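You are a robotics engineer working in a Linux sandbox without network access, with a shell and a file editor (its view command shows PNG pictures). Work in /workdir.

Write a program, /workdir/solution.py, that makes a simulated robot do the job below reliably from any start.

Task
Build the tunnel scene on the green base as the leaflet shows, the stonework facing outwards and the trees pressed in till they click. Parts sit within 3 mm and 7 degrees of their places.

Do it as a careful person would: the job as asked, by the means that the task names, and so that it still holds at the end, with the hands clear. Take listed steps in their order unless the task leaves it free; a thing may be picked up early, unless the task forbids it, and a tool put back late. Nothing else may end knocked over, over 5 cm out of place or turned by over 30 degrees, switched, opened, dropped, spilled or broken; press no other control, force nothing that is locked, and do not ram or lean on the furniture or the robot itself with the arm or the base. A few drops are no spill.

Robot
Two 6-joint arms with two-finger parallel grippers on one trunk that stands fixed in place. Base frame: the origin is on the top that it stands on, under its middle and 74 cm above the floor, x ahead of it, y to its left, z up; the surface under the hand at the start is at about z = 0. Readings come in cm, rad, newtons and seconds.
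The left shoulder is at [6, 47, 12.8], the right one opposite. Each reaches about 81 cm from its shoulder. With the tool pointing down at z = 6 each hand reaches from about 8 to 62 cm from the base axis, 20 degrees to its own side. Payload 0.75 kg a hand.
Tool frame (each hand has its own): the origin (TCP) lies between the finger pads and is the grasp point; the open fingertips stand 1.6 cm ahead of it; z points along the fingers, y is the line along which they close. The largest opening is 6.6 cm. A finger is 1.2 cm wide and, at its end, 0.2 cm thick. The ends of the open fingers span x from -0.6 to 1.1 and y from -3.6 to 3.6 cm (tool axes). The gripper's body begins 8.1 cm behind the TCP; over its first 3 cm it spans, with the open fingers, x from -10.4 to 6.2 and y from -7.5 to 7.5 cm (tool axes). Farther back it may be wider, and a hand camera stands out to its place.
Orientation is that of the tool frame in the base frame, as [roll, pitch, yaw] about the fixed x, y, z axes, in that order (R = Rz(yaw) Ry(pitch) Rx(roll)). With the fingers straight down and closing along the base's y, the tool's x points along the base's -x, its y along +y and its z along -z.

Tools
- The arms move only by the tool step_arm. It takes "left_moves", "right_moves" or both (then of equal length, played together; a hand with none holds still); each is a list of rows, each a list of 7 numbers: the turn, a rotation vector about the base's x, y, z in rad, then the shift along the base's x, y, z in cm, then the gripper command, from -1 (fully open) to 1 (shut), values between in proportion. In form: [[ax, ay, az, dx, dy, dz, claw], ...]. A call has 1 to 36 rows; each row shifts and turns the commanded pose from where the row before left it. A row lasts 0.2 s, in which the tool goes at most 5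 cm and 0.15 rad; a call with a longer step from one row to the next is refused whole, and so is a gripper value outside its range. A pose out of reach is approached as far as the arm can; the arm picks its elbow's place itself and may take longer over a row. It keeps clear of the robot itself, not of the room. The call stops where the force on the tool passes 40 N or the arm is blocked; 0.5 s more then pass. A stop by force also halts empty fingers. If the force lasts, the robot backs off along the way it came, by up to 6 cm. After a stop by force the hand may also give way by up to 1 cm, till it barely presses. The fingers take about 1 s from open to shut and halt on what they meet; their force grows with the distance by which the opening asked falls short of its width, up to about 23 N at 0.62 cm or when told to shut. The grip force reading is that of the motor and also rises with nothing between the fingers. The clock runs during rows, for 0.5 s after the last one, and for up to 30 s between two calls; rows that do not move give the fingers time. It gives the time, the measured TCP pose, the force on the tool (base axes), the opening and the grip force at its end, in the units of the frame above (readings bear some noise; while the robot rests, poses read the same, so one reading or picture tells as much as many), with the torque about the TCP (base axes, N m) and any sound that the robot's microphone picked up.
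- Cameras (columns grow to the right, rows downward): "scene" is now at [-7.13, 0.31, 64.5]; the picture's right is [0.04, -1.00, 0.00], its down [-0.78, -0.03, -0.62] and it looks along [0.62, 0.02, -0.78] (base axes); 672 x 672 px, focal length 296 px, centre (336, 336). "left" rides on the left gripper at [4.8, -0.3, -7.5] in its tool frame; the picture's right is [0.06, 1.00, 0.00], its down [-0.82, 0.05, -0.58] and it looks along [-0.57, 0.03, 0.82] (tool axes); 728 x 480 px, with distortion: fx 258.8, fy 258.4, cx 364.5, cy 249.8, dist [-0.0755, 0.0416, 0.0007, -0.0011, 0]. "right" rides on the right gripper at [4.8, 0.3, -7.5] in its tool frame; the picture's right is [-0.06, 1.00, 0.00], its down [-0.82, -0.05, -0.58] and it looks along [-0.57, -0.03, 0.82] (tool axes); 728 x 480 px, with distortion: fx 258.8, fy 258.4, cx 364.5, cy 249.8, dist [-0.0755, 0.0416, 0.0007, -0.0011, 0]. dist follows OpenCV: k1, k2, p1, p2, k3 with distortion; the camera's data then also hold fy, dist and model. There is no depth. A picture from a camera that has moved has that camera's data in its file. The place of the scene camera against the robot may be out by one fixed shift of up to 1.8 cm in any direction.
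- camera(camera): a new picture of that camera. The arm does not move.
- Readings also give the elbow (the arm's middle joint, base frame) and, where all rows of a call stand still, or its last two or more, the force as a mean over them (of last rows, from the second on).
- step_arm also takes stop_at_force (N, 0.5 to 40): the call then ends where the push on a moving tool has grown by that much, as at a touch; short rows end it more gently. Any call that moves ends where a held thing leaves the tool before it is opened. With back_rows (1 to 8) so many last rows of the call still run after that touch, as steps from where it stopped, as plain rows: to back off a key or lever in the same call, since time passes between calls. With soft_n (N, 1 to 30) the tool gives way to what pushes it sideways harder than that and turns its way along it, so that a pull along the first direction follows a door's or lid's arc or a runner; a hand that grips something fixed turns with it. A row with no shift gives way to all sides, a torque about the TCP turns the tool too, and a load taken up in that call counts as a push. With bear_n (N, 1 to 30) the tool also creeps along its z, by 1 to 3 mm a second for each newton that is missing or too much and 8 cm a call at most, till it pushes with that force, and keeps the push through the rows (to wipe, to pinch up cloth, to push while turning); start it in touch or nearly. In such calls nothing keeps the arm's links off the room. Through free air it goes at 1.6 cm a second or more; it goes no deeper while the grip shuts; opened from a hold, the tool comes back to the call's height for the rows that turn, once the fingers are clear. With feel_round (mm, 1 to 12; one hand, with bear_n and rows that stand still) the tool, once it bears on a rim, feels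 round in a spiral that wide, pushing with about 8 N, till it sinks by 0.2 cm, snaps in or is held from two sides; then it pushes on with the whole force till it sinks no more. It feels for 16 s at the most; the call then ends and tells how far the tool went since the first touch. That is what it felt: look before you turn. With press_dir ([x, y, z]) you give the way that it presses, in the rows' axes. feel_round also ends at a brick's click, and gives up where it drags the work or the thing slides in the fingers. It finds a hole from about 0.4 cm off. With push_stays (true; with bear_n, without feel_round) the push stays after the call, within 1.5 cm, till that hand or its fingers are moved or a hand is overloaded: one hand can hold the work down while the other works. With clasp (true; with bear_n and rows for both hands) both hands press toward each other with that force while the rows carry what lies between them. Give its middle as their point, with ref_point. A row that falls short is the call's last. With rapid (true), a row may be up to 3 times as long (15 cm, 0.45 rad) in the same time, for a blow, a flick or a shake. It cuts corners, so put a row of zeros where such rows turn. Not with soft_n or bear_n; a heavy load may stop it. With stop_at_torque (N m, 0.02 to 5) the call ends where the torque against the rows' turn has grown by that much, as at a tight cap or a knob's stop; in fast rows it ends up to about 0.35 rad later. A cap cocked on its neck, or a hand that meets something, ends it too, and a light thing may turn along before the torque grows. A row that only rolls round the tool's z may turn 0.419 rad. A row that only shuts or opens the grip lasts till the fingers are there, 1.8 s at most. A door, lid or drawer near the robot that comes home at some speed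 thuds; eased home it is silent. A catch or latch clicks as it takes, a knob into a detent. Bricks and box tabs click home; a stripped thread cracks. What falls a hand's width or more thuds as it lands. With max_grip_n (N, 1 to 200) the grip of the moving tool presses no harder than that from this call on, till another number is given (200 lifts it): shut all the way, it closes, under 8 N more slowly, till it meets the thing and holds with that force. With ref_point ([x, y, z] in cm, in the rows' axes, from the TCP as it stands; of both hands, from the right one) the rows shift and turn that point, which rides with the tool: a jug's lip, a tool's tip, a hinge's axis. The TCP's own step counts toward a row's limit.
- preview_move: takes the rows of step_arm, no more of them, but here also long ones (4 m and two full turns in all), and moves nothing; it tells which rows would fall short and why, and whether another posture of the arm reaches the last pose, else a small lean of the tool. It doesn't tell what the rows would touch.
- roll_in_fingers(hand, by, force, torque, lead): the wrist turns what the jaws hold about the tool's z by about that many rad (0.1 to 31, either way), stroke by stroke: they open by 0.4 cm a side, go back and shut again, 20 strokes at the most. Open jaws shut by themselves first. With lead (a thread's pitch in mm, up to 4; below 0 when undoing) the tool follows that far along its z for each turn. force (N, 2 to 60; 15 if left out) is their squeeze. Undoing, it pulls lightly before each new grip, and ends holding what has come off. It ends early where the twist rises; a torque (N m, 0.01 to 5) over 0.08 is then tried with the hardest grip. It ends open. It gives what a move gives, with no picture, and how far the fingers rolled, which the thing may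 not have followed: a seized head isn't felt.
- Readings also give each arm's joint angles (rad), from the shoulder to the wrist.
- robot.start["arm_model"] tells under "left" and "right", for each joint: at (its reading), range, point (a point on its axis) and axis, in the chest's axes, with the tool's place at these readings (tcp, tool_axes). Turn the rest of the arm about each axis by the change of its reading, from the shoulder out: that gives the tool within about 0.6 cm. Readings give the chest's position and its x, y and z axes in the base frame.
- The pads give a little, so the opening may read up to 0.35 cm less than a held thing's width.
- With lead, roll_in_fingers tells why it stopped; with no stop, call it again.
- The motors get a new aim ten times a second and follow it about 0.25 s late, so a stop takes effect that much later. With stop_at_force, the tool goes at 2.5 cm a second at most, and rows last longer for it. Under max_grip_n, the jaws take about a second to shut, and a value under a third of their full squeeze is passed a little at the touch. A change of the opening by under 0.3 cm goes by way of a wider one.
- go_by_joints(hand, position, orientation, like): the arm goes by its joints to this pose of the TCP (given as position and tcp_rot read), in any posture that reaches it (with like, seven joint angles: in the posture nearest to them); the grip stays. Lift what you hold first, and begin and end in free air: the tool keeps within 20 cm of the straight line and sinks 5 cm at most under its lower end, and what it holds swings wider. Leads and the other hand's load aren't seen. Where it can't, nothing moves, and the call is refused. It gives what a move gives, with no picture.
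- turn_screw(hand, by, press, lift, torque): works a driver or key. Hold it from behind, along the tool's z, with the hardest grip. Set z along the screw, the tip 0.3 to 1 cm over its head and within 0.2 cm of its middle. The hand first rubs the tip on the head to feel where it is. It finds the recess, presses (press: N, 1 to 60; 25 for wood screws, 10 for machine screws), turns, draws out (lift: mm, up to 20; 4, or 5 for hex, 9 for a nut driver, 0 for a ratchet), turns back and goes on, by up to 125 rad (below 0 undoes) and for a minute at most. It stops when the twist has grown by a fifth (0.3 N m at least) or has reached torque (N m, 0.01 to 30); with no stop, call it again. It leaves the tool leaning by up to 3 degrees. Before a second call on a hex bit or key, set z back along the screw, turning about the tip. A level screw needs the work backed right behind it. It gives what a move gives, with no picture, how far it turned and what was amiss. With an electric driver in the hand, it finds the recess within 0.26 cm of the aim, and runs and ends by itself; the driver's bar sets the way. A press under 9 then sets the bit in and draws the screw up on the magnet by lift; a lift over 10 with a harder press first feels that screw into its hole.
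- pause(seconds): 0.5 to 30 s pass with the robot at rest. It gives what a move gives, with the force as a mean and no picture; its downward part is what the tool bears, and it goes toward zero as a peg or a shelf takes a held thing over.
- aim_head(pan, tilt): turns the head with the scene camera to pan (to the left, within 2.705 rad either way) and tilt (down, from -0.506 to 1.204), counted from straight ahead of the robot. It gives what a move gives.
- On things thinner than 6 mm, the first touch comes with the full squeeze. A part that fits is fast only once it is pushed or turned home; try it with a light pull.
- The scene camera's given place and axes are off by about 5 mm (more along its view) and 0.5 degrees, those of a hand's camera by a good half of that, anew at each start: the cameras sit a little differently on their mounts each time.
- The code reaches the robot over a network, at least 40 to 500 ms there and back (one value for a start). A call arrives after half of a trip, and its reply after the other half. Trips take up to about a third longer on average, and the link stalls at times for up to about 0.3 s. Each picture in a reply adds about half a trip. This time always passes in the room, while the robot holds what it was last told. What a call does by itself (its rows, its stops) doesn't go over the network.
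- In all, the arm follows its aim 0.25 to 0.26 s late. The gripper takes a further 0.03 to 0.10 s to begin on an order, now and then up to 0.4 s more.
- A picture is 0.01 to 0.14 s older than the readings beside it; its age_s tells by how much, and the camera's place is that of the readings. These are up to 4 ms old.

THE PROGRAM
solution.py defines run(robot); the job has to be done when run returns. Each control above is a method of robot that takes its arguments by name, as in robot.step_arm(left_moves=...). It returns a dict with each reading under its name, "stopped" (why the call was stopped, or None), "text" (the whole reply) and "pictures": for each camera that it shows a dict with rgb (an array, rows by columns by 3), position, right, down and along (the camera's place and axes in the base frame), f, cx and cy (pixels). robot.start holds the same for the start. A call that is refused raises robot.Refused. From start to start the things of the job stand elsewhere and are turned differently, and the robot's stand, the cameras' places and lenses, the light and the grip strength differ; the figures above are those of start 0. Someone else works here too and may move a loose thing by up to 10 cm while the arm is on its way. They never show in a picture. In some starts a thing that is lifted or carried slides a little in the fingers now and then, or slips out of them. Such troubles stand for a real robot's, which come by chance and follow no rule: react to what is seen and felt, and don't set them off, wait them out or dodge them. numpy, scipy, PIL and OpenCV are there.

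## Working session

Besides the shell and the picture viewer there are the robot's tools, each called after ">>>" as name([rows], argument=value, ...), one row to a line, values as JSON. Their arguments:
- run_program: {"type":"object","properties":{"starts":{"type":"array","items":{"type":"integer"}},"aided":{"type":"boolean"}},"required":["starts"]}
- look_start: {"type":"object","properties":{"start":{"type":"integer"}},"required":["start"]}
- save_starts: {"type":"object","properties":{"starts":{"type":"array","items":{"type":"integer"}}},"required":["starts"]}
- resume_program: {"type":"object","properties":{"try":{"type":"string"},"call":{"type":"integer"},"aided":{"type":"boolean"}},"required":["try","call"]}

Start 0 reads:
t: 0.0
left_position: [31.61, 15.85, 27.8]
left_tcp_rot: [3.126, -0.016, 3.14]
left_contact_force: [-0.3, -0.5, 0.0]
left_moment: [0.0, 0.01, -0.04]
left_opening: 6.59
left_grasp_force: 0.0
left_joint angles: [0.881, 0.19, 0.0, 1.157, 0.002, 1.817, 0.878]
left_elbow: [13.3, 38.1, 41.09]
right_position: [32.59, -13.45, 25.4]
right_tcp_rot: [-3.127, -0.014, -3.133]
right_contact_force: [0.3, -0.3, -0.2]
right_moment: [0.03, 0.03, 0.01]
right_opening: 6.59
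right_grasp_force: 0.0
right_joint angles: [0.901, 0.267, 0.0, 1.129, 0.002, 1.765, 0.89]
right_elbow: [14.49, -36.3, 40.2]
chest position: [0.01, -0.0, 12.82]
chest axes: [[1.0, 0.0004, 0.0], [-0.0004, 1.0, 0.0], [0.0, 0.0, 1.0]]
head pan, tilt: [0.035, 0.902]
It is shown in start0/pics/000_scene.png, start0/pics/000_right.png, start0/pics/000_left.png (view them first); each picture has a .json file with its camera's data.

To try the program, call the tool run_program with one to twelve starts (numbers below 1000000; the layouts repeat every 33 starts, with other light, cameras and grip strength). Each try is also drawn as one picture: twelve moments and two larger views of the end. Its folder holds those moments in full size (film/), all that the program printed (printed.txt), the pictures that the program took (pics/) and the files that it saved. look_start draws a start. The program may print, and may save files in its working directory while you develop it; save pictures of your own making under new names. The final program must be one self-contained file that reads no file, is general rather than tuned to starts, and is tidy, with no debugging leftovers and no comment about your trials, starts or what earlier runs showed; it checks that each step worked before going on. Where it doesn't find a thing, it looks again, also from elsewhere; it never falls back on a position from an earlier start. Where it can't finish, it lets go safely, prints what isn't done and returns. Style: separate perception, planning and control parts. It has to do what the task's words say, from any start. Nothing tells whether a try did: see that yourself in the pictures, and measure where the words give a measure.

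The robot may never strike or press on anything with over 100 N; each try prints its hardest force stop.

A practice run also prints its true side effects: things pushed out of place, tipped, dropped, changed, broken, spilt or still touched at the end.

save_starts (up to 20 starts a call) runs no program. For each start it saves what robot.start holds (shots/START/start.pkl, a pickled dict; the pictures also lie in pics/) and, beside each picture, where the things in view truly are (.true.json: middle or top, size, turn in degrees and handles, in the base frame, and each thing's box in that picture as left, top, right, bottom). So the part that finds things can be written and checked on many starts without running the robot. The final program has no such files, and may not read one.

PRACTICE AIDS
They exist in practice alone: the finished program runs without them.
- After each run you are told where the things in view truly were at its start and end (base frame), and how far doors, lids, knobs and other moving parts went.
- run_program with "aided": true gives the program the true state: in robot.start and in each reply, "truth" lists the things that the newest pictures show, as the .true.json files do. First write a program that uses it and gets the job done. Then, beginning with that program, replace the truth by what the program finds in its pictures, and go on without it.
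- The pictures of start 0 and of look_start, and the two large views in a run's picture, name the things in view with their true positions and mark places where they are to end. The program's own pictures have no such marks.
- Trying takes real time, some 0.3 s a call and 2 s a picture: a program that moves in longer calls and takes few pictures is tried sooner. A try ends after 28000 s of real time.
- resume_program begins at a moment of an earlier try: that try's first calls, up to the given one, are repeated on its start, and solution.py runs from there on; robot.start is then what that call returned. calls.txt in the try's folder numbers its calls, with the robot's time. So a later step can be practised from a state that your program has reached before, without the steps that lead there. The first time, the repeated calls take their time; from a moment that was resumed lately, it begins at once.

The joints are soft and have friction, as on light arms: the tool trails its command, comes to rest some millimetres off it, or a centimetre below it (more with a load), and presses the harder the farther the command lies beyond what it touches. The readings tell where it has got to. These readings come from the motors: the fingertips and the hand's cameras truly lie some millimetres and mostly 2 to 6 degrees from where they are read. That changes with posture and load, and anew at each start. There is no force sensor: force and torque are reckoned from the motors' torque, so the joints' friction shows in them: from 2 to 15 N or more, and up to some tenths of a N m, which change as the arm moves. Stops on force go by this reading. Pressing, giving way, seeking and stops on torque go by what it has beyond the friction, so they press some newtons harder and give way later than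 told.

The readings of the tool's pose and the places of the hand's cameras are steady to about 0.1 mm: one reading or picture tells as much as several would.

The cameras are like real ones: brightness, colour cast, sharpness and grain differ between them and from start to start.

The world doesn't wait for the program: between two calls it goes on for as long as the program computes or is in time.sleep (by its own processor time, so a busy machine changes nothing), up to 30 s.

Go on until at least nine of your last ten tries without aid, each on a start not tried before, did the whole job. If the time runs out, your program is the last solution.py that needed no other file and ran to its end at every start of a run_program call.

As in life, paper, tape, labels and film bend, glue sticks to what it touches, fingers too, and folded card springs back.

```bash
cd /workdir; ls -laR . | head -50; cat start0/pics/*.json; nproc; free -g; python3 -V
```

```text
.:
total 16
drwxr-xr-x  4 agent agent 4096 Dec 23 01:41 .
drwxr-xr-x 22 root  root  4096 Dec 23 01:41 ..
drwxr-xr-x  2 agent agent 4096 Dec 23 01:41 pics
drwxr-xr-x  3 agent agent 4096 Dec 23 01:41 start0

./pics:
total 8
drwxr-xr-x 2 agent agent 4096 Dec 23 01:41 .
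drwxr-xr-x 4 agent agent 4096 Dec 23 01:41 ..

./start0:
total 12
drwxr-xr-x 3 agent agent 4096 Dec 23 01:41 .
drwxr-xr-x 4 agent agent 4096 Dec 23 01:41 ..
drwxr-xr-x 2 agent agent 4096 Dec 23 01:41 pics

./start0/pics:
total 1672
drwxr-xr-x 2 agent agent   4096 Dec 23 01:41 .
drwxr-xr-x 3 agent agent   4096 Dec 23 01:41 ..
-rw-r--r-- 1 agent agent    272 Jan  1  1970 000_left.json
-rw-r--r-- 1 agent agent 518721 Jan  1  1970 000_left.png
-rw-r--r-- 1 agent agent    273 Jan  1  1970 000_right.json
-rw-r--r-- 1 agent agent 451072 Jan  1  1970 000_right.png
-rw-r--r-- 1 agent agent    192 Jan  1  1970 000_scene.json
-rw-r--r-- 1 agent agent 715951 Jan  1  1970 000_scene.png
{"position": [27.03, 15.41, 35.38], "right": [-0.0578, 0.9982, 0.0167], "down": [0.8248, 0.0383, 0.564], "along": [0.5623, 0.0463, -0.8256], "f": 258.8, "cx": 364.5, "cy": 249.8, "fy": 258.4, "dist": [-0.0755, 0.0416, 0.0007, -0.0011, 0], "model": "radial", "age_s": 0.05}{"position": [27.94, -13.03, 32.95], "right": [0.05, 0.9986, -0.0155], "down": [0.8244, -0.0325, 0.565], "along": [0.5637, -0.0411, -0.825], "f": 258.8, "cx": 364.5, "cy": 249.8, "fy": 258.4, "dist": [-0.0755, 0.0416, 0.0007, -0.0011, 0], "model": "radial", "age_s": 0.044}{"position": [-7.13, 0.31, 64.5], "right": [0.0357, -0.9994, 0.0], "down": [-0.7839, -0.028, -0.6202], "along": [0.6199, 0.0221, -0.7844], "f": 296.2, "cx": 336.0, "cy": 336.0, "age_s": 0.023}2
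               total        used        free      shared  buff/cache   available
Mem:               3           0           3           0           0           3
Swap:              0           0           0
Python 3.13.15
```

View /workdir/start0/pics/000_scene.png

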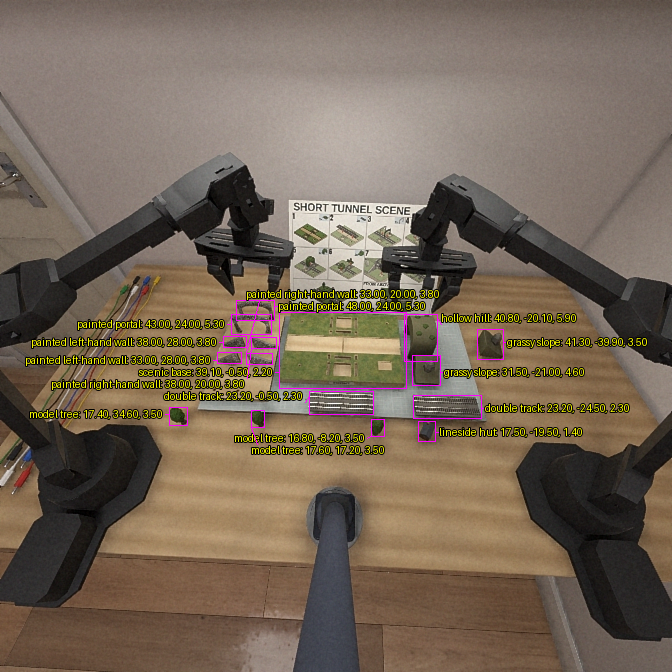

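View /workdir/start0/pics/000_right.png

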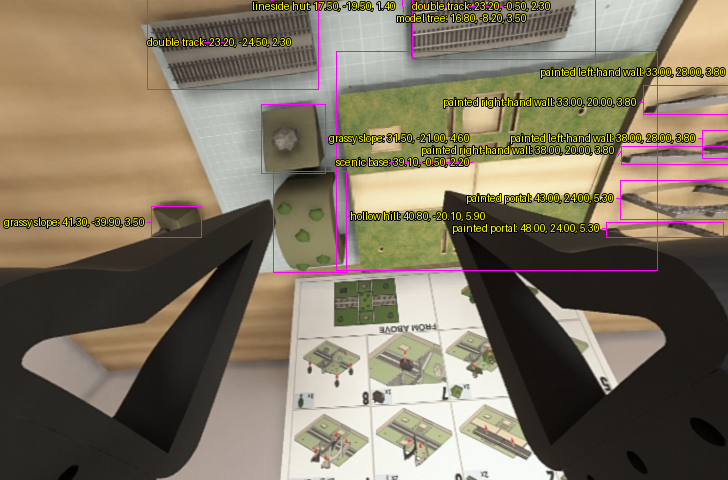

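View /workdir/start0/pics/000_left.png

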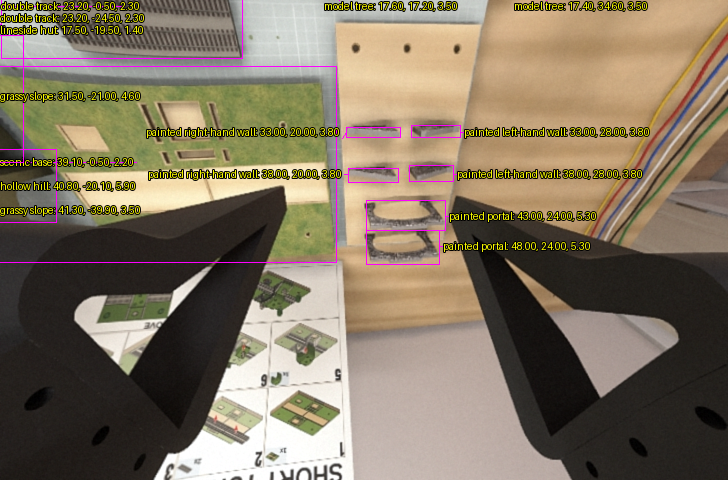

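>>> save_starts(starts=[0,1,2,3,4,5,6,7,8,9,10,11,12,13,14,15,16,17,18,19])

```text
shots/0: start.pkl, pics/000_scene.true.json, pics/000_right.true.json, pics/000_left.true.json
shots/1: start.pkl, pics/000_scene.true.json, pics/000_right.true.json, pics/000_left.true.json
shots/2: start.pkl, pics/000_scene.true.json, pics/000_right.true.json, pics/000_left.true.json
shots/3: start.pkl, pics/000_scene.true.json, pics/000_right.true.json, pics/000_left.true.json
shots/4: start.pkl, pics/000_scene.true.json, pics/000_right.true.json, pics/000_left.true.json
shots/5: start.pkl, pics/000_scene.true.json, pics/000_right.true.json, pics/000_left.true.json
shots/6: start.pkl, pics/000_scene.true.json, pics/000_right.true.json, pics/000_left.true.json
shots/7: start.pkl, pics/000_scene.true.json, pics/000_right.true.json, pics/000_left.true.json
shots/8: start.pkl, pics/000_scene.true.json, pics/000_right.true.json, pics/000_left.true.json
shots/9: start.pkl, pics/000_scene.true.json, pics/000_right.true.json, pics/000_left.true.json
shots/10: start.pkl, pics/000_scene.true.json, pics/000_right.true.json, pics/000_left.true.json
shots/11: start.pkl, pics/000_scene.true.json, pics/000_right.true.json, pics/000_left.true.json
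shots/12: start.pkl, pics/000_scene.true.json, pics/000_right.true.json, pics/000_left.true.json
shots/13: start.pkl, pics/000_scene.true.json, pics/000_right.true.json, pics/000_left.true.json
shots/14: start.pkl, pics/000_scene.true.json, pics/000_right.true.json, pics/000_left.true.json
shots/15: start.pkl, pics/000_scene.true.json, pics/000_right.true.json, pics/000_left.true.json
shots/16: start.pkl, pics/000_scene.true.json, pics/000_right.true.json, pics/000_left.true.json
shots/17: start.pkl, pics/000_scene.true.json, pics/000_right.true.json, pics/000_left.true.json
shots/18: start.pkl, pics/000_scene.true.json, pics/000_right.true.json, pics/000_left.true.json
shots/19: start.pkl, pics/000_scene.true.json, pics/000_right.true.json, pics/000_left.true.json
```

```bash
cd /workdir; ls -la shots/0 shots/0/pics; cat shots/0/pics/000_scene.true.json; echo; python3 -c "
import pickle
d=pickle.load(open('shots/0/start.pkl','rb'))
for k,v in d.items():
    if k=='pictures':
        for c,p in v.items(): print(c,{a:(b.shape if a=='rgb' else b) for a,b in p.items()})
    else: print(k,v)
"; pip list 2>/dev/null; which gcc g++ cc clang; lscpu | head -40
```

```text
shots/0:
total 3388
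drwxr-xr-x  3 agent agent    4096 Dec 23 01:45 .
drwxr-xr-x 22 agent agent    4096 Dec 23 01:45 ..
drwxr-xr-x  2 agent agent    4096 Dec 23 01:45 pics
-rw-r--r--  1 agent agent 3456306 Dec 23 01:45 start.pkl

shots/0/pics:
total 1700
drwxr-xr-x 2 agent agent   4096 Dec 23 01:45 .
drwxr-xr-x 3 agent agent   4096 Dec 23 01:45 ..
-rw-r--r-- 1 agent agent    272 Jan  1  1970 000_left.json
-rw-r--r-- 1 agent agent 517329 Jan  1  1970 000_left.png
-rw-r--r-- 1 agent agent   2608 Jan  1  1970 000_left.true.json
-rw-r--r-- 1 agent agent    273 Jan  1  1970 000_right.json
-rw-r--r-- 1 agent agent 445153 Jan  1  1970 000_right.png
-rw-r--r-- 1 agent agent   2569 Jan  1  1970 000_right.true.json
-rw-r--r-- 1 agent agent    192 Jan  1  1970 000_scene.json
-rw-r--r-- 1 agent agent 740449 Jan  1  1970 000_scene.png
-rw-r--r-- 1 agent agent   2635 Jan  1  1970 000_scene.true.json
{"time_s": 0.0, "things": [{"name": "scenic base", "centre": [39.1, -0.5, 2.2], "size": [30.2, 22.0, 2.2], "yaw": -90.0, "tilt": 0, "foot_top_z": [1.1, 3.3], "box": [279, 312, 406, 388]}, {"name": "double track", "centre": [23.2, -0.5, 2.3], "size": [14.5, 5.0, 1.0], "yaw": -90.0, "tilt": 0, "foot_top_z": [1.8, 2.8], "box": [309, 391, 373, 414]}, {"name": "painted portal", "centre": [48.0, 24.0, 5.3], "size": [9.3, 0.6, 7.6], "yaw": -90.0, "tilt": 0, "foot_top_z": [1.5, 9.1], "box": [236, 300, 274, 320]}, {"name": "painted left-hand wall", "centre": [38.0, 28.0, 3.8], "size": [5.6, 0.6, 4.6], "yaw": -90.0, "tilt": 0, "foot_top_z": [1.5, 6.1], "box": [223, 336, 246, 347]}, {"name": "painted right-hand wall", "centre": [38.0, 20.0, 3.8], "size": [5.6, 0.6, 4.6], "yaw": -90.0, "tilt": 0, "foot_top_z": [1.5, 6.1], "box": [251, 337, 276, 348]}, {"name": "grassy slope", "centre": [31.5, -21.0, 4.6], "size": [5.8, 5.6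, 7.1], "yaw": -90.0, "tilt": 0, "foot_top_z": [1.1, 8.2], "box": [412, 355, 440, 385]}, {"name": "double track", "centre": [23.2, -24.5, 2.3], "size": [14.5, 5.0, 1.0], "yaw": -90.0, "tilt": 0, "foot_top_z": [1.8, 2.8], "box": [413, 395, 481, 418]}, {"name": "painted portal", "centre": [43.0, 24.0, 5.3], "size": [9.3, 0.6, 7.6], "yaw": -90.0, "tilt": 0, "foot_top_z": [1.5, 9.1], "box": [231, 314, 271, 334]}, {"name": "painted left-hand wall", "centre": [33.0, 28.0, 3.8], "size": [5.6, 0.6, 4.6], "yaw": -90.0, "tilt": 0, "foot_top_z": [1.5, 6.1], "box": [217, 352, 241, 363]}, {"name": "painted right-hand wall", "centre": [33.0, 20.0, 3.8], "size": [5.6, 0.6, 4.6], "yaw": -90.0, "tilt": 0, "foot_top_z": [1.5, 6.1], "box": [246, 353, 272, 364]}, {"name": "grassy slope", "centre": [41.3, -39.9, 3.5], "size": [5.8, 5.6, 7.1], "yaw": -8.0, "tilt": 0, "foot_top_z": [0.0, 7.1], "box": [477, 329, 503, 359]}, {"name": "hollow hill", "centre": [40.8, -20.1, 5.9], "size": [5.8, 9.6, 9.6], "yaw": -89.0, "tilt": 0, "foot_top_z": [1.1, 10.7], "box": [404, 314, 437, 361]}, {"name": "lineside hut", "centre": [17.5, -19.5, 1.4], "size": [3.2, 2.4, 2.7], "yaw": -29.0, "tilt": 0, "foot_top_z": [0.0, 2.7], "box": [418, 421, 435, 441]}, {"name": "model tree", "centre": [17.4, 34.6, 3.5], "size": [2.6, 2.6, 7.0], "yaw": -137.0, "tilt": 0, "foot_top_z": [0.0, 7.0], "box": [169, 407, 187, 425]}, {"name": "model tree", "centre": [16.8, -8.2, 3.5], "size": [2.6, 2.6, 7.0], "yaw": -97.0, "tilt": 0, "foot_top_z": [0.0, 7.0], "box": [371, 419, 384, 436]}, {"name": "model tree", "centre": [17.6, 17.2, 3.5], "size": [2.6, 2.6, 7.0], "yaw": -16.0, "tilt": 0, "foot_top_z": [0.0, 7.0], "box": [251, 410, 264, 427]}]}
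stopped None
text t: 0.0
left_position: [31.61, 15.85, 27.8]
left_tcp_rot: [3.126, -0.016, 3.14]
left_contact_force: [-0.3, -0.5, 0.0]
left_moment: [0.0, 0.01, -0.04]
left_opening: 6.59
left_grasp_force: 0.0
left_joint angles: [0.881, 0.19, 0.0, 1.157, 0.002, 1.817, 0.878]
left_elbow: [13.3, 38.1, 41.09]
right_position: [32.59, -13.45, 25.4]
right_tcp_rot: [-3.127, -0.014, -3.133]
right_contact_force: [0.3, -0.3, -0.2]
right_moment: [0.03, 0.03, 0.01]
right_opening: 6.59
right_grasp_force: 0.0
right_joint angles: [0.901, 0.267, 0.0, 1.129, 0.002, 1.765, 0.89]
right_elbow: [14.49, -36.3, 40.2]
chest position: [0.01, -0.0, 12.82]
chest axes: [[1.0, 0.0004, 0.0], [-0.0004, 1.0, 0.0], [0.0, 0.0, 1.0]]
head pan, tilt: [0.035, 0.902]
t 0.0
left_position [31.61, 15.85, 27.8]
left_tcp_rot [3.126, -0.016, 3.14]
left_contact_force [-0.3, -0.5, 0.0]
left_moment [0.0, 0.01, -0.04]
left_opening 6.59
left_grasp_force 0.0
left_joint angles [0.881, 0.19, 0.0, 1.157, 0.002, 1.817, 0.878]
left_elbow [13.3, 38.1, 41.09]
right_position [32.59, -13.45, 25.4]
right_tcp_rot [-3.127, -0.014, -3.133]
right_contact_force [0.3, -0.3, -0.2]
right_moment [0.03, 0.03, 0.01]
right_opening 6.59
right_grasp_force 0.0
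right_joint angles [0.901, 0.267, 0.0, 1.129, 0.002, 1.765, 0.89]
right_elbow [14.49, -36.3, 40.2]
chest position [0.01, -0.0, 12.82]
chest axes [[1.0, 0.0004, 0.0], [-0.0004, 1.0, 0.0], [0.0, 0.0, 1.0]]
head pan, tilt [0.035, 0.902]
scene {'position': array([-7.13,  0.31, 64.5 ]), 'right': array([ 0.0357, -0.9994,  0.    ]), 'down': array([-0.7839, -0.028 , -0.6202]), 'along': array([ 0.6199,  0.0221, -0.7844]), 'f': 296.2, 'cx': 336.0, 'cy': 336.0, 'age_s': 0.023, 'rgb': (672, 672, 3)}
right {'position': array([ 27.94, -13.03,  32.95]), 'right': array([ 0.05  ,  0.9986, -0.0155]), 'down': array([ 0.8244, -0.0325,  0.565 ]), 'along': array([ 0.5637, -0.0411, -0.825 ]), 'f': 258.8, 'cx': 364.5, 'cy': 249.8, 'fy': 258.4, 'dist': array([-0.0755,  0.0416,  0.0007, -0.0011,  0.    ]), 'model': 'radial', 'age_s': 0.044, 'rgb': (480, 728, 3)}
left {'position': array([27.03, 15.41, 35.38]), 'right': array([-0.0578,  0.9982,  0.0167]), 'down': array([0.8248, 0.0383, 0.564 ]), 'along': array([ 0.5623,  0.0463, -0.8256]), 'f': 258.8, 'cx': 364.5, 'cy': 249.8, 'fy': 258.4, 'dist': array([-0.0755,  0.0416,  0.0007, -0.0011,  0.    ]), 'model': 'radial', 'age_s': 0.05, 'rgb': (480, 728, 3)}
arm_model {'left': {'at': [0.88174, 0.19094, 0.0, 1.15663, 0.00175, 1.81671, 0.87842], 'range': [[-3.05433, 3.05433], [-1.81514, 1.22173], [0.0, 0.0], [0.03491, 3.10669], [-3.05433, 3.05433], [-1.8326, 2.19911], [-3.05433, 3.05433]], 'point': [[6.0, 47.0, -4.8], [6.0, 47.0, 0.0], [6.0, 47.0, 0.0], [13.34, 38.09, 28.33], [25.74, 23.04, 32.76], [31.94, 15.51, 34.97], [31.77, 15.69, 24.5]], 'axis': [[0.0, 0.0, -1.0], [0.7718, 0.6358, 0.0], [0.0, 0.0, 0.0], [0.7718, 0.6358, 0.0], [-0.6201, 0.7527, -0.2214], [0.7721, 0.6355, -0.0017], [0.0158, -0.0165, 0.9997]], 'slides': [False, False, False, False, False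, False, False], 'tcp': [31.63, 15.84, 15.0], 'tool_axes': [[-0.9999, 0.0027, 0.015], [0.003, 0.9999, 0.0164], [-0.015, 0.0165, -0.9998]]}, 'right': {'at': [0.89989, 0.26738, 0.0, 1.12923, 0.00192, 1.76505, 0.89082], 'range': [[-3.05433, 3.05433], [-1.81514, 1.22173], [0.0, 0.0], [0.03491, 3.10669], [-3.05433, 3.05433], [-1.8326, 2.19911], [-3.05433, 3.05433]], 'point': [[6.0, -47.0, -4.8], [6.0, -47.0, 0.0], [6.0, -47.0, 0.0], [14.5, -36.29, 27.36], [26.75, -20.86, 30.83], [32.87, -13.15, 32.56], [32.72, -13.3, 22.09]], 'axis': [[0.0, 0.0, 1.0], [-0.7832, 0.6217, 0.0], [0.0, 0.0, 0.0], [-0.7832, 0.6217, 0.0], [0.6123, 0.7714, 0.1733], [-0.7835, 0.6214, 0.002], [-0.014, -0.0145, -0.9998]], 'slides': [False, False, False, False, False, False, False], 'tcp': [32.6, -13.44, 12.59], 'tool_axes': [[-0.9999, -0.0086, 0.0133], [-0.0088, 0.9999, -0.0144], [-0.0132, -0.0145, -0.9998]]}}which: no gcc in (/usr/local/sbin:/usr/local/bin:/usr/sbin:/usr/bin:/sbin:/bin)
which: no g++ in (/usr/local/sbin:/usr/local/bin:/usr/sbin:/usr/bin:/sbin:/bin)
which: no cc in (/usr/local/sbin:/usr/local/bin:/usr/sbin:/usr/bin:/sbin:/bin)
which: no clang in (/usr/local/sbin:/usr/local/bin:/usr/sbin:/usr/bin:/sbin:/bin)
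bash: lscpu: command not found
```

```bash
cd /workdir; mkdir -p v; python3 -c "
from PIL import Image
for k in range(2):
    W=Image.new('RGB',(2*900,3*640))
    for i in range(6):
        im=Image.open(f'shots/{k*6+i}/pics/000_scene.png').crop((110,170,560,490)).resize((900,640),Image.LANCZOS)
        W.paste(im,((i%2)*900,(i//2)*640))
    W.save(f'v/m{k}.png')
"
```

```text
(no output)
```

View /workdir/v/m0.png

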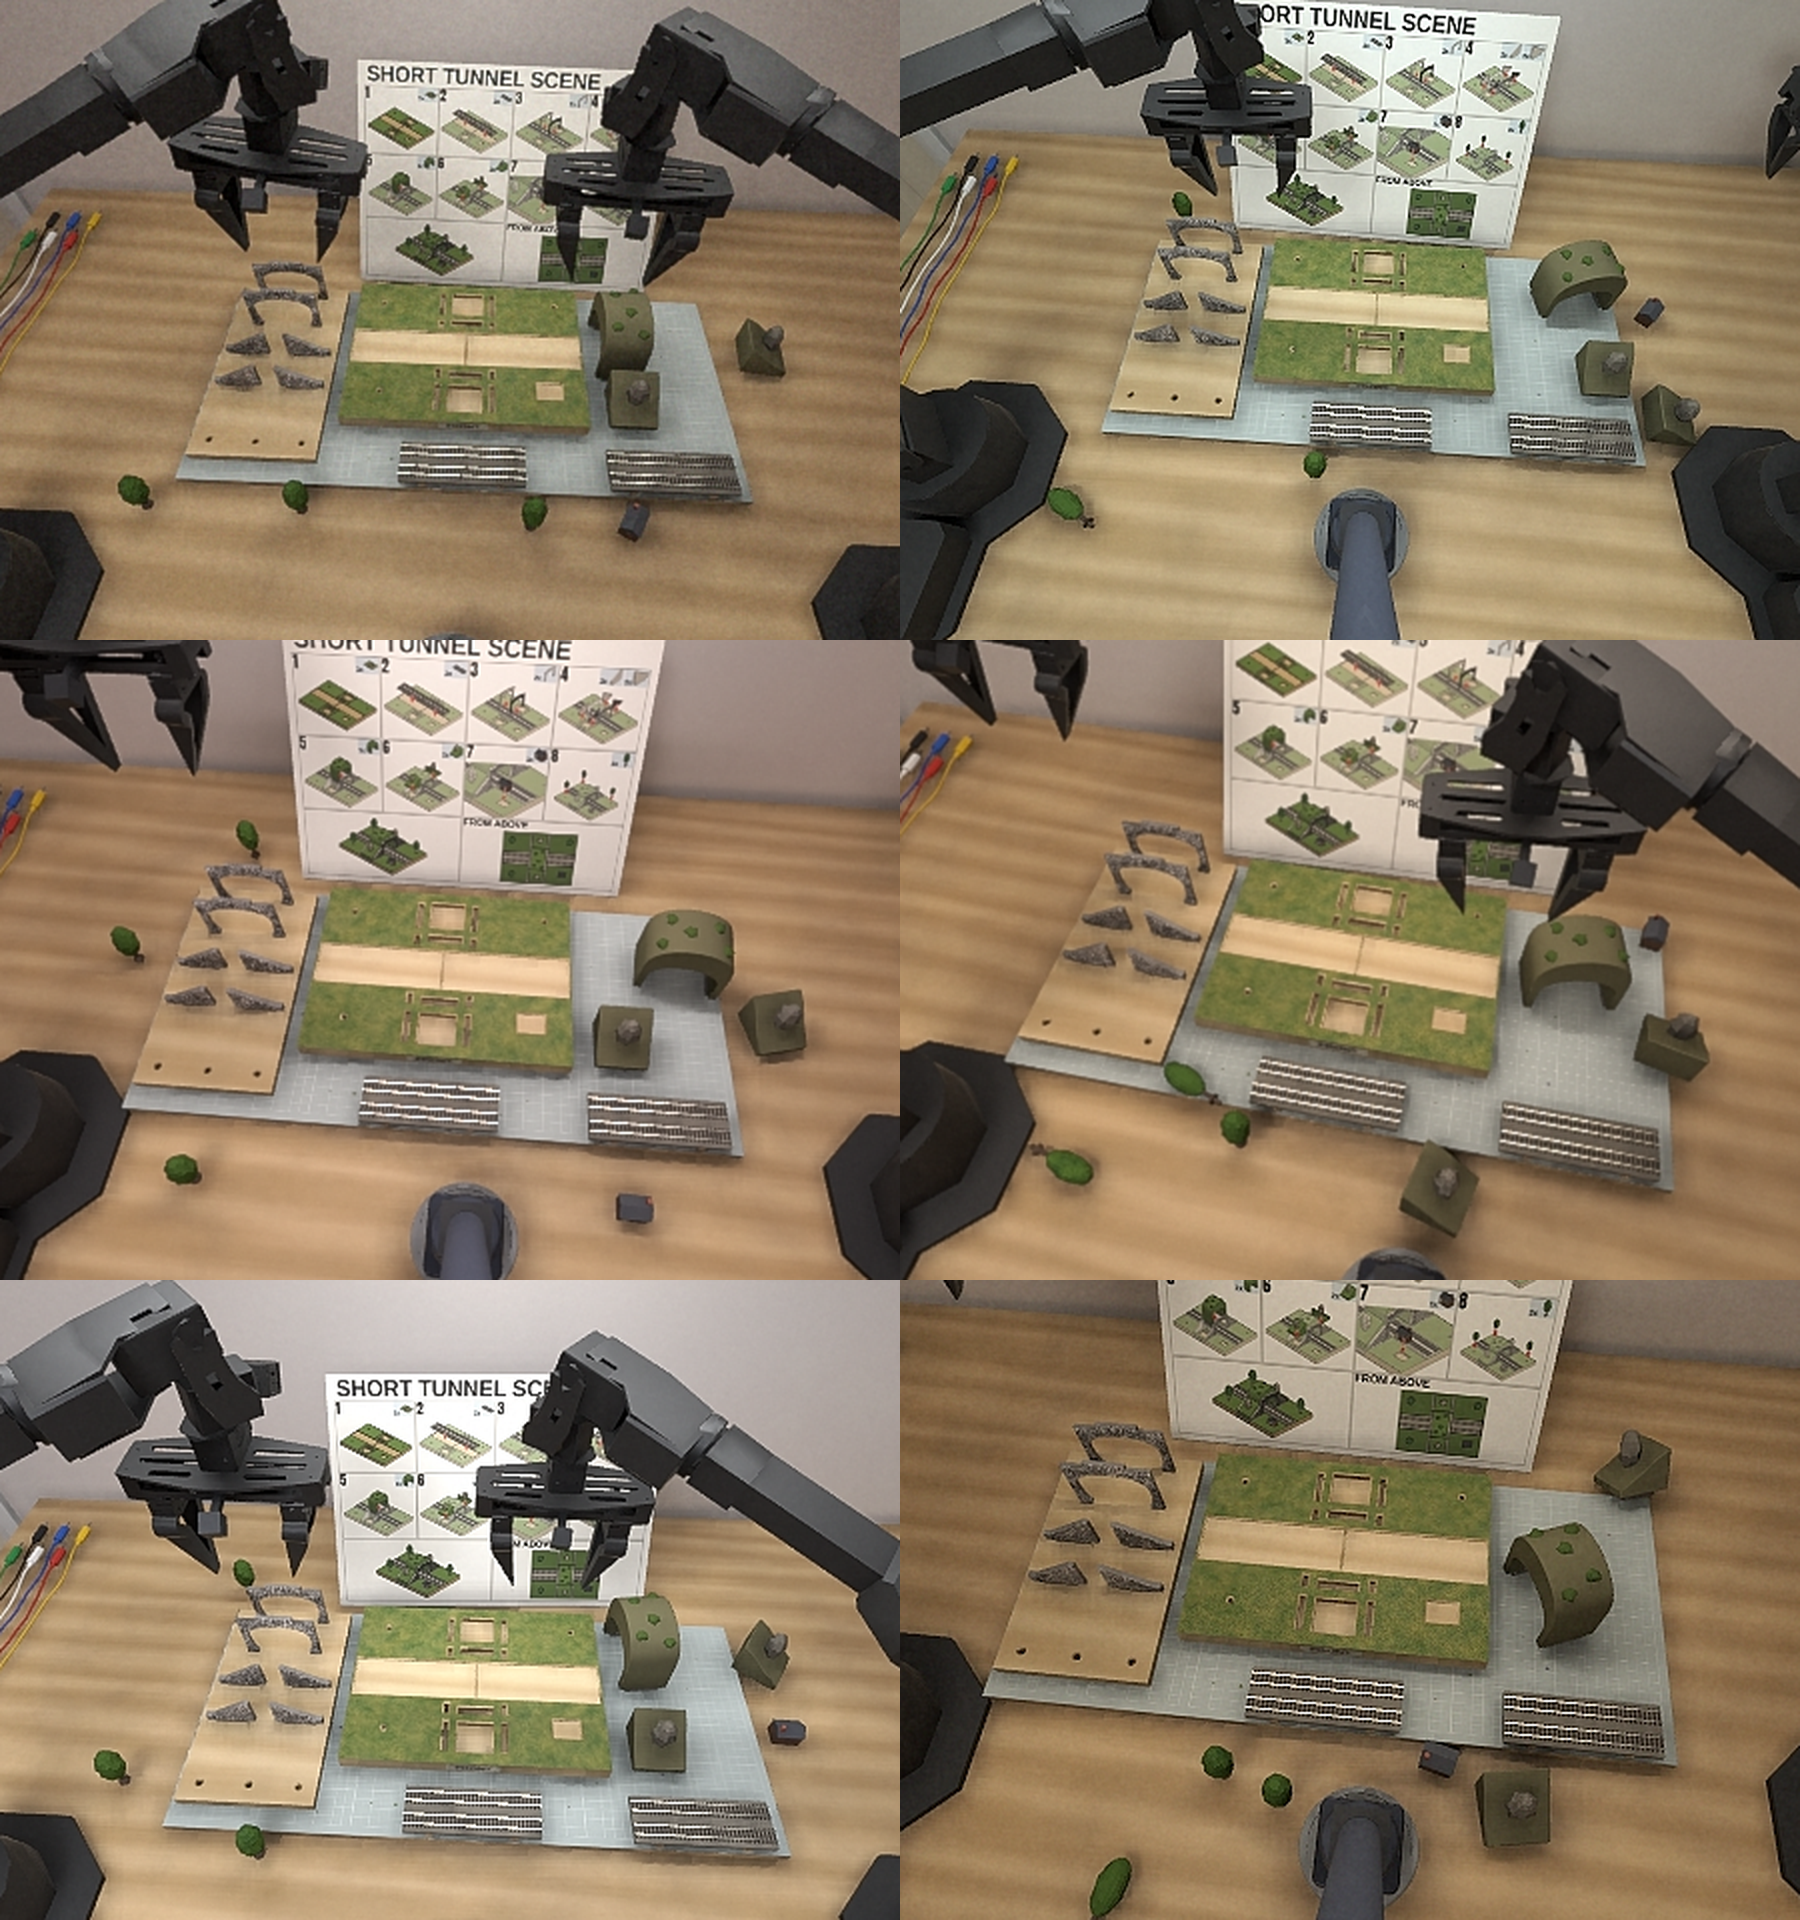

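>>> save_starts(starts=[20,21,22,23,24,25,26,27,28,29,30,31,32,33,34,35,36,37,38,39])

```text
shots/20: start.pkl, pics/000_scene.true.json, pics/000_right.true.json, pics/000_left.true.json
shots/21: start.pkl, pics/000_scene.true.json, pics/000_right.true.json, pics/000_left.true.json
shots/22: start.pkl, pics/000_scene.true.json, pics/000_right.true.json, pics/000_left.true.json
shots/23: start.pkl, pics/000_scene.true.json, pics/000_right.true.json, pics/000_left.true.json
shots/24: start.pkl, pics/000_scene.true.json, pics/000_right.true.json, pics/000_left.true.json
shots/25: start.pkl, pics/000_scene.true.json, pics/000_right.true.json, pics/000_left.true.json
shots/26: start.pkl, pics/000_scene.true.json, pics/000_right.true.json, pics/000_left.true.json
shots/27: start.pkl, pics/000_scene.true.json, pics/000_right.true.json, pics/000_left.true.json
shots/28: start.pkl, pics/000_scene.true.json, pics/000_right.true.json, pics/000_left.true.json
shots/29: start.pkl, pics/000_scene.true.json, pics/000_right.true.json, pics/000_left.true.json
shots/30: start.pkl, pics/000_scene.true.json, pics/000_right.true.json, pics/000_left.true.json
shots/31: start.pkl, pics/000_scene.true.json, pics/000_right.true.json, pics/000_left.true.json
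shots/32: start.pkl, pics/000_scene.true.json, pics/000_right.true.json, pics/000_left.true.json
shots/33: start.pkl, pics/000_scene.true.json, pics/000_right.true.json, pics/000_left.true.json
shots/34: start.pkl, pics/000_scene.true.json, pics/000_right.true.json, pics/000_left.true.json
shots/35: start.pkl, pics/000_scene.true.json, pics/000_right.true.json, pics/000_left.true.json
shots/36: start.pkl, pics/000_scene.true.json, pics/000_right.true.json, pics/000_left.true.json
shots/37: start.pkl, pics/000_scene.true.json, pics/000_right.true.json, pics/000_left.true.json
shots/38: start.pkl, pics/000_scene.true.json, pics/000_right.true.json, pics/000_left.true.json
shots/39: start.pkl, pics/000_scene.true.json, pics/000_right.true.json, pics/000_left.true.json
```

```bash
cd /workdir; python3 -c "
import json,pickle
for s in range(40):
    d=json.load(open(f'shots/{s}/pics/000_scene.true.json'))
    st=pickle.load(open(f'shots/{s}/start.pkl','rb'))
    th=d['things']
    b=th[0]
    print('S',s,'n',len(th),'base',b['centre'][:2],b['yaw'],'L',st['left_position'],'R',st['right_position'])
    print('     ',' | '.join(f\"{t['name'].split()[-1]} {t['centre'][0]},{t['centre'][1]},{t['centre'][2]} y{t['yaw']:.0f}\"+(f\" T{t['tilt']}\" if t['tilt'] else '') for t in th if t['name'].split()[-1] in('slope','hill','hut','tree')))
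"
```

```text
S 0 n 16 base [39.1, -0.5] -90.0 L [31.61, 15.85, 27.8] R [32.59, -13.45, 25.4]
      slope 31.5,-21.0,4.6 y-90 | slope 41.3,-39.9,3.5 y-8 | hill 40.8,-20.1,5.9 y-89 | hut 17.5,-19.5,1.4 y-29 | tree 17.4,34.6,3.5 y-137 | tree 16.8,-8.2,3.5 y-97 | tree 17.6,17.2,3.5 y-16
S 1 n 16 base [29.1, -0.5] -90.0 L [32.05, 14.93, 22.62] R [39.49, -46.91, 21.9]
      slope 16.3,-37.2,3.5 y-5 | slope 21.5,-29.5,4.6 y-90 | hill 33.6,-27.1,5.9 y-168 | hut 32.1,-38.3,1.4 y-38 | tree 44.2,28.8,3.5 y-103 | tree 1.3,32.9,1.3 y150 T90 | tree 7.2,5.6,3.5 y-106
S 2 n 16 base [29.1, 4.5] -90.0 L [30.99, 28.11, 31.96] R [39.44, -46.88, 20.24]
      slope 21.5,-16.0,4.6 y-90 | slope 25.3,-33.8,3.5 y-76 | hill 31.7,-23.2,5.9 y173 | hut 4.4,-16.6,1.4 y-92 | tree 46.7,31.7,3.5 y110 | tree 29.2,42.0,3.5 y88 | tree 4.0,27.6,3.5 y-95
S 3 n 16 base [34.1, 9.5] -90.0 L [35.98, 38.87, 27.8] R [28.53, -3.0, 22.42]
      slope 11.0,-2.4,3.5 y-15 | slope 29.8,-23.1,4.6 y77 | hill 35.4,-12.8,5.9 y-171 | hut 44.1,-22.3,2.5 y-12 | tree 6.9,32.5,1.3 y-15 T90 | tree 12.2,16.7,3.5 y72 | tree 16.3,22.5,2.4 y157 T90
S 4 n 16 base [34.1, -0.5] -90.0 L [29.66, 19.31, 27.84] R [34.46, -6.77, 22.41]
      slope 26.5,-21.0,4.6 y-90 | slope 39.7,-36.8,3.7 y-34 T3 | hill 39.4,-20.4,5.9 y-84 | hut 29.9,-37.1,1.4 y88 | tree 13.3,21.5,3.5 y-46 | tree 49.0,31.7,3.5 y-20 | tree 20.5,38.6,3.5 y-119
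S 5 n 16 base [29.1, 4.5] -90.0 L [31.19, 35.15, 31.83] R [39.48, -46.98, 20.22]
      slope 4.8,-13.2,3.5 y-80 | slope 43.0,-25.6,4.0 y-160 T33 | hill 26.1,-16.6,5.9 y112 | hut 8.8,-6.5,1.4 y75 | tree 5.7,12.9,3.5 y43 | tree 3.8,7.4,3.5 y-58 | tree -6.0,21.0,1.3 y75 T90
S 6 n 16 base [34.1, 4.5] -90.0 L [36.26, 20.72, 22.58] R [34.68, -5.54, 22.45]
      slope 26.5,-16.0,4.6 y-90 | slope 48.8,-25.0,3.7 y-23 T7 | hill 39.0,-16.5,5.9 y-90 | hut 33.4,-28.0,2.5 y-20 | tree 12.4,8.4,3.5 y86 | tree 14.2,19.5,1.5 y41 T96 | tree 9.1,20.7,3.5 y-46
S 7 n 16 base [34.1, 4.5] -90.0 L [27.62, 22.2, 30.07] R [34.29, -7.97, 22.39]
      slope 40.2,-22.5,4.6 y-128 | slope 29.8,-27.1,4.6 y149 | hill 9.5,-19.0,4.8 y-166 | hut 17.5,-30.5,1.4 y58 | tree 16.9,38.3,3.5 y37 | tree 11.0,1.0,3.5 y-22 | tree 9.0,23.1,3.5 y55
S 8 n 16 base [34.1, -0.5] -90.0 L [31.41, 16.2, 22.61] R [33.03, -12.21, 26.15]
      slope 29.6,-38.7,3.5 y-94 | slope 37.7,-37.7,3.5 y-134 | hill 49.9,-33.9,4.8 y10 | hut 35.5,-22.1,2.5 y15 | tree 10.6,17.6,3.5 y-70 | tree 10.1,-4.2,3.5 y-17 | tree 17.0,13.8,2.4 y106 T90
S 9 n 16 base [34.1, 4.5] -90.0 L [35.4, 22.25, 22.65] R [34.04, -9.11, 22.44]
      slope 26.8,-28.8,4.6 y8 | slope 11.1,-25.6,3.5 y94 | hill 47.3,-28.3,4.8 y-26 | hut 40.0,-17.8,2.5 y169 | tree 17.5,38.9,3.5 y-46 | tree 35.1,52.5,1.3 y-153 T90 | tree 13.8,16.2,3.5 y-178
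S 10 n 16 base [34.1, 4.5] -90.0 L [31.94, 15.15, 28.05] R [33.29, -11.63, 22.51]
      slope 9.2,-8.9,3.5 y-75 | slope 29.3,-30.6,4.0 y93 T27 | hill 44.0,-33.8,5.3 y-17 T7 | hut 38.5,-31.0,1.2 y17 T86 | tree 17.0,38.6,1.8 y179 T109 | tree 31.2,40.8,3.5 y34 | tree 11.4,3.5,3.5 y-94
S 11 n 16 base [39.1, 4.5] -90.0 L [31.44, 16.1, 22.64] R [34.26, -7.61, 22.42]
      slope 37.2,-16.4,4.6 y70 | slope 13.7,-12.3,3.5 y-171 | hill 48.9,-29.5,5.3 y2 T7 | hut 40.3,-33.5,1.4 y-54 | tree 26.1,38.5,3.5 y135 | tree 40.3,40.6,3.5 y-135 | tree 21.1,18.4,2.4 y143 T90
S 12 n 16 base [34.1, 9.5] -90.0 L [29.18, 20.13, 29.38] R [28.46, -4.03, 26.74]
      slope 28.8,-13.7,4.6 y162 | slope 27.0,-25.2,4.2 y139 T22 | hill 39.0,-11.5,5.9 y-90 | hut 41.1,-28.1,1.4 y90 | tree 9.7,16.6,3.5 y-42 | tree 20.8,49.3,3.5 y146 | tree 17.1,-1.4,2.4 y-63 T90
S 13 n 16 base [29.1, 4.5] -90.0 L [31.98, 27.09, 29.86] R [35.13, -3.25, 22.14]
      slope 24.3,-32.9,3.5 y6 | slope 43.6,-25.9,3.7 y-169 T7 | hill 22.0,-19.5,5.9 y-149 | hut 37.2,-33.8,1.4 y-151 | tree 23.3,39.4,3.5 y100 | tree 2.4,30.8,1.3 y-157 T90 | tree 18.2,40.6,3.5 y-7
S 14 n 16 base [39.1, -0.5] -90.0 L [32.67, 13.42, 22.56] R [27.26, -9.24, 26.81]
      slope 47.4,-21.8,4.6 y3 | slope 37.0,-30.1,4.6 y-82 | hill 53.2,-36.3,4.9 y176 T4 | hut 15.3,-24.6,1.4 y-131 | tree 39.5,37.1,3.5 y-150 | tree 20.1,33.2,3.5 y46 | tree 19.0,16.6,3.5 y-98
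S 15 n 16 base [34.1, -0.5] -90.0 L [36.41, 20.43, 22.6] R [33.68, -10.18, 22.56]
      slope 29.2,-21.4,4.6 y-90 | slope 8.0,-24.0,3.5 y-63 | hill 54.6,-29.9,2.9 y-166 T90 | hut 35.6,-31.4,2.5 y-135 | tree 20.0,11.9,2.4 y131 T90 | tree 12.9,35.2,3.5 y57 | tree 12.2,20.9,3.5 y157
S 16 n 16 base [39.1, 9.5] -90.0 L [27.16, 22.78, 31.78] R [34.83, -5.0, 22.45]
      slope 33.1,-11.6,4.6 y20 | slope 45.9,-28.0,3.5 y-168 | hill 44.0,-11.5,5.9 y-90 | hut 41.5,-19.8,2.5 y36 | tree 43.5,43.4,3.5 y121 | tree 15.1,36.0,3.5 y-148 | tree 24.2,22.7,2.4 y-66 T90
S 17 n 16 base [39.1, -0.5] -90.0 L [32.17, 14.59, 25.12] R [32.75, -12.77, 22.54]
      slope 15.4,-30.0,3.5 y6 | slope 14.2,-15.2,3.5 y-103 | hill 47.2,-28.8,5.9 y154 | hut 38.8,-33.3,2.5 y-36 | tree 23.1,36.8,3.5 y-85 | tree 13.3,12.2,3.5 y27 | tree 19.2,31.6,3.5 y-3
S 18 n 16 base [29.1, -0.5] -90.0 L [29.39, 19.77, 26.98] R [34.64, -6.14, 22.44]
      slope 31.4,-37.3,3.7 y128 T5 | slope 32.4,-23.2,4.6 y-29 | hill 43.1,-36.0,5.3 y20 T7 | hut 6.8,-16.1,1.4 y-126 | tree 4.9,8.4,3.5 y168 | tree 16.3,36.3,3.5 y21 | tree 7.2,15.6,3.5 y-17
S 19 n 16 base [39.1, -0.5] -90.0 L [33.17, 12.05, 22.53] R [33.61, -10.26, 22.47]
      slope 26.4,-38.1,3.5 y-99 | slope 36.6,-30.6,4.6 y134 | hill 44.0,-21.5,5.9 y-90 | hut 53.9,-30.5,1.2 y-56 T86 | tree 33.4,36.2,3.5 y-53 | tree 25.0,29.5,5.0 y-140 | tree 22.4,15.3,2.4 y-111 T90
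S 20 n 16 base [39.5, 9.5] -91.0 L [31.53, 27.59, 29.89] R [35.07, -3.82, 22.75]
      slope 14.9,-16.1,3.5 y-26 | slope 13.5,-3.6,3.5 y-166 | hill 44.2,-11.6,5.9 y-91 | hut 37.1,-23.0,2.5 y-39 | tree 14.2,36.3,3.5 y77 | tree 41.5,43.9,3.5 y84 | tree 22.8,22.7,2.4 y137 T90
S 21 n 16 base [29.1, -0.5] -90.0 L [32.31, 14.35, 25.68] R [32.81, -12.69, 22.55]
      slope 5.3,-14.5,3.5 y-41 | slope 33.1,-31.4,4.6 y6 | hill 26.1,-22.2,5.9 y-95 | hut 39.9,-35.0,1.9 y-57 T22 | tree 43.7,28.7,3.5 y76 | tree 6.7,26.3,3.5 y-123 | tree 9.3,31.2,3.5 y-16
S 22 n 16 base [29.1, 4.5] -90.0 L [29.72, 29.61, 32.23] R [39.45, -46.82, 20.21]
      slope 30.2,-15.2,4.6 y167 | slope 27.8,-26.6,4.6 y-8 | hill 3.8,-17.8,4.8 y-123 | hut 21.0,-22.5,2.5 y-21 | tree 6.6,28.0,3.5 y-10 | tree 17.9,38.8,3.5 y-165 | tree 18.4,44.2,3.5 y91
S 23 n 16 base [34.1, -0.5] -90.0 L [31.86, 15.18, 22.6] R [27.75, -7.43, 25.87]
      slope 28.5,-27.0,4.6 y-104 | slope 31.5,-37.5,3.5 y2 | hill 39.0,-21.5,5.9 y-90 | hut 41.7,-31.0,2.5 y100 | tree 10.8,2.3,3.5 y81 | tree 33.8,36.5,3.5 y131 | tree 19.8,35.5,3.5 y78
S 24 n 16 base [39.1, 9.5] -90.0 L [31.23, 27.92, 30.79] R [35.1, -3.28, 21.5]
      slope 44.2,-20.1,4.6 y98 | slope 36.6,-28.4,3.5 y-154 | hill 44.0,-11.5,5.9 y-90 | hut 32.7,-18.6,2.5 y-145 | tree 20.9,26.6,2.4 y-126 T55 | tree 37.2,45.8,3.5 y175 | tree 14.6,16.9,3.5 y-20
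S 25 n 16 base [34.1, -0.5] -90.0 L [29.77, 19.16, 29.66] R [34.05, -9.18, 24.96]
      slope 38.7,-27.8,4.6 y12 | slope 24.0,-37.6,3.5 y-149 | hill 36.2,-38.9,4.8 y104 | hut 25.5,-27.2,2.5 y114 | tree 13.9,36.6,1.3 y-88 T90 | tree 14.4,17.7,1.7 y-137 T106 | tree 24.0,51.8,1.3 y151 T90
S 26 n 16 base [39.3, 4.5] -91.0 L [34.96, 22.94, 22.61] R [34.8, -4.78, 22.41]
      slope 36.7,-20.7,4.6 y-114 | slope 36.3,-31.1,4.0 y-115 T15 | hill 48.7,-33.6,4.8 y-104 | hut 46.6,-23.6,2.5 y75 | tree 24.0,15.0,2.4 y108 T90 | tree 15.0,8.1,3.5 y-74 | tree 30.4,39.4,3.5 y-27
S 27 n 16 base [39.1, -0.5] -90.0 L [27.48, 9.05, 28.14] R [31.34, -16.16, 22.65]
      slope 35.6,-39.2,3.5 y-152 | slope 31.4,-23.7,4.6 y-15 | hill 44.0,-21.5,5.9 y-90 | hut 25.5,-37.3,1.4 y85 | tree 22.1,39.1,3.5 y156 | tree 14.3,20.5,3.5 y-159 | tree 22.0,13.8,2.4 y-97 T91
S 28 n 16 base [34.1, 4.5] -90.0 L [33.82, 24.58, 25.94] R [34.34, -7.53, 22.49]
      slope 40.0,-33.6,3.5 y-95 | slope 11.3,-13.7,3.5 y-1 | hill 39.0,-16.5,5.9 y-90 | hut 47.5,-24.5,1.4 y-127 | tree 35.9,40.2,3.5 y147 | tree 24.9,38.9,3.5 y24 | tree 12.2,13.3,3.5 y-58
S 29 n 16 base [29.1, -0.5] -90.0 L [31.02, 17.05, 28.82] R [32.36, -13.91, 22.56]
      slope 20.7,-38.8,3.5 y-155 | slope 20.8,-21.8,4.6 y-79 | hill 40.4,-36.2,5.3 y173 T7 | hut 30.9,-25.3,2.5 y51 | tree 8.4,18.1,3.5 y53 | tree 17.9,36.3,1.3 y-40 T90 | tree 6.6,9.3,3.5 y159
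S 30 n 16 base [29.1, -0.5] -90.0 L [31.38, 16.34, 22.66] R [39.5, -46.88, 21.95]
      slope 5.1,-26.7,3.5 y-154 | slope 35.0,-37.4,3.5 y-168 | hill 21.1,-38.7,4.8 y-94 | hut 28.9,-23.2,2.5 y167 | tree 40.3,35.2,1.3 y-17 T91 | tree 17.1,39.3,3.5 y-56 | tree 9.1,13.9,3.5 y-85
S 31 n 16 base [39.1, 4.5] -90.0 L [29.83, 19.07, 29.49] R [27.25, -9.19, 27.38]
      slope 15.1,-20.9,3.5 y-67 | slope 42.1,-33.4,3.9 y-176 T35 | hill 41.9,-20.5,5.9 y176 | hut 31.1,-32.6,1.4 y20 | tree 56.2,30.9,3.5 y57 | tree 20.2,42.2,3.5 y155 | tree 15.0,9.8,3.5 y80
S 32 n 16 base [34.1, -0.5] -90.0 L [29.07, 20.31, 28.46] R [34.3, -7.67, 22.41]
      slope 10.5,-2.9,3.5 y94 | slope 32.9,-28.8,4.6 y79 | hill 42.3,-39.4,4.8 y27 | hut 31.8,-19.0,2.5 y116 | tree 12.5,20.2,3.5 y-103 | tree 17.3,12.8,2.4 y63 T90 | tree 12.0,30.9,3.5 y75
S 33 n 16 base [39.1, -0.5] -90.0 L [31.65, 15.83, 28.17] R [34.17, -8.28, 22.47]
      slope 31.5,-21.0,4.6 y-90 | slope 41.3,-39.9,3.5 y-8 | hill 40.8,-20.1,5.9 y-90 | hut 17.5,-19.5,1.4 y-29 | tree 17.4,34.6,3.5 y-137 | tree 16.8,-8.2,3.5 y-97 | tree 17.6,17.2,3.5 y-16
S 34 n 16 base [29.1, -0.5] -90.0 L [34.29, 8.51, 25.44] R [39.55, -46.9, 24.73]
      slope 16.3,-37.2,3.5 y-5 | slope 21.5,-29.5,4.6 y-90 | hill 33.6,-27.1,5.9 y-168 | hut 32.1,-38.3,1.4 y-38 | tree 44.2,28.8,3.5 y-103 | tree 1.3,32.9,1.3 y150 T90 | tree 7.2,5.6,3.5 y-106
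S 35 n 16 base [29.1, 4.5] -90.0 L [28.78, 30.38, 32.62] R [39.43, -46.87, 20.22]
      slope 21.5,-16.0,4.6 y-90 | slope 25.3,-33.8,3.5 y-76 | hill 31.7,-23.2,5.9 y173 | hut 4.4,-16.6,1.4 y-92 | tree 46.7,31.7,3.5 y110 | tree 29.2,42.0,3.5 y88 | tree 4.0,27.6,3.5 y-95
S 36 n 16 base [34.1, 9.5] -90.0 L [33.58, 35.36, 28.33] R [28.69, -0.81, 22.38]
      slope 11.0,-2.4,3.5 y-15 | slope 29.8,-23.1,4.6 y77 | hill 35.4,-12.8,5.9 y-171 | hut 44.1,-22.3,2.5 y-12 | tree 6.9,32.5,1.3 y-15 T90 | tree 12.2,16.7,3.5 y72 | tree 16.3,22.5,2.4 y157 T90
S 37 n 16 base [34.1, -0.5] -90.0 L [31.1, 16.84, 22.63] R [33.27, -11.5, 22.55]
      slope 26.5,-21.0,4.6 y-90 | slope 39.7,-36.8,3.7 y-34 T3 | hill 39.4,-20.4,5.9 y-84 | hut 29.9,-37.1,1.4 y88 | tree 13.3,21.5,3.5 y-46 | tree 49.0,31.7,3.5 y-20 | tree 20.5,38.6,3.5 y-119
S 38 n 16 base [29.1, 4.5] -90.0 L [30.05, 29.14, 29.06] R [28.7, -0.41, 22.42]
      slope 4.8,-13.2,3.5 y-80 | slope 43.0,-25.6,4.0 y-160 T33 | hill 26.1,-16.6,5.9 y112 | hut 8.8,-6.5,1.4 y75 | tree 5.7,12.9,3.5 y43 | tree 3.8,7.4,3.5 y-58 | tree -6.0,21.0,1.3 y75 T90
S 39 n 16 base [34.1, 4.5] -90.0 L [34.3, 23.87, 22.63] R [34.98, -3.75, 22.62]
      slope 26.5,-16.0,4.6 y-90 | slope 48.8,-25.0,3.7 y-23 T7 | hill 39.0,-16.5,5.9 y-90 | hut 33.4,-28.0,2.5 y-20 | tree 12.4,8.4,3.5 y86 | tree 14.2,19.5,1.5 y41 T96 | tree 9.1,20.7,3.5 y-46
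```

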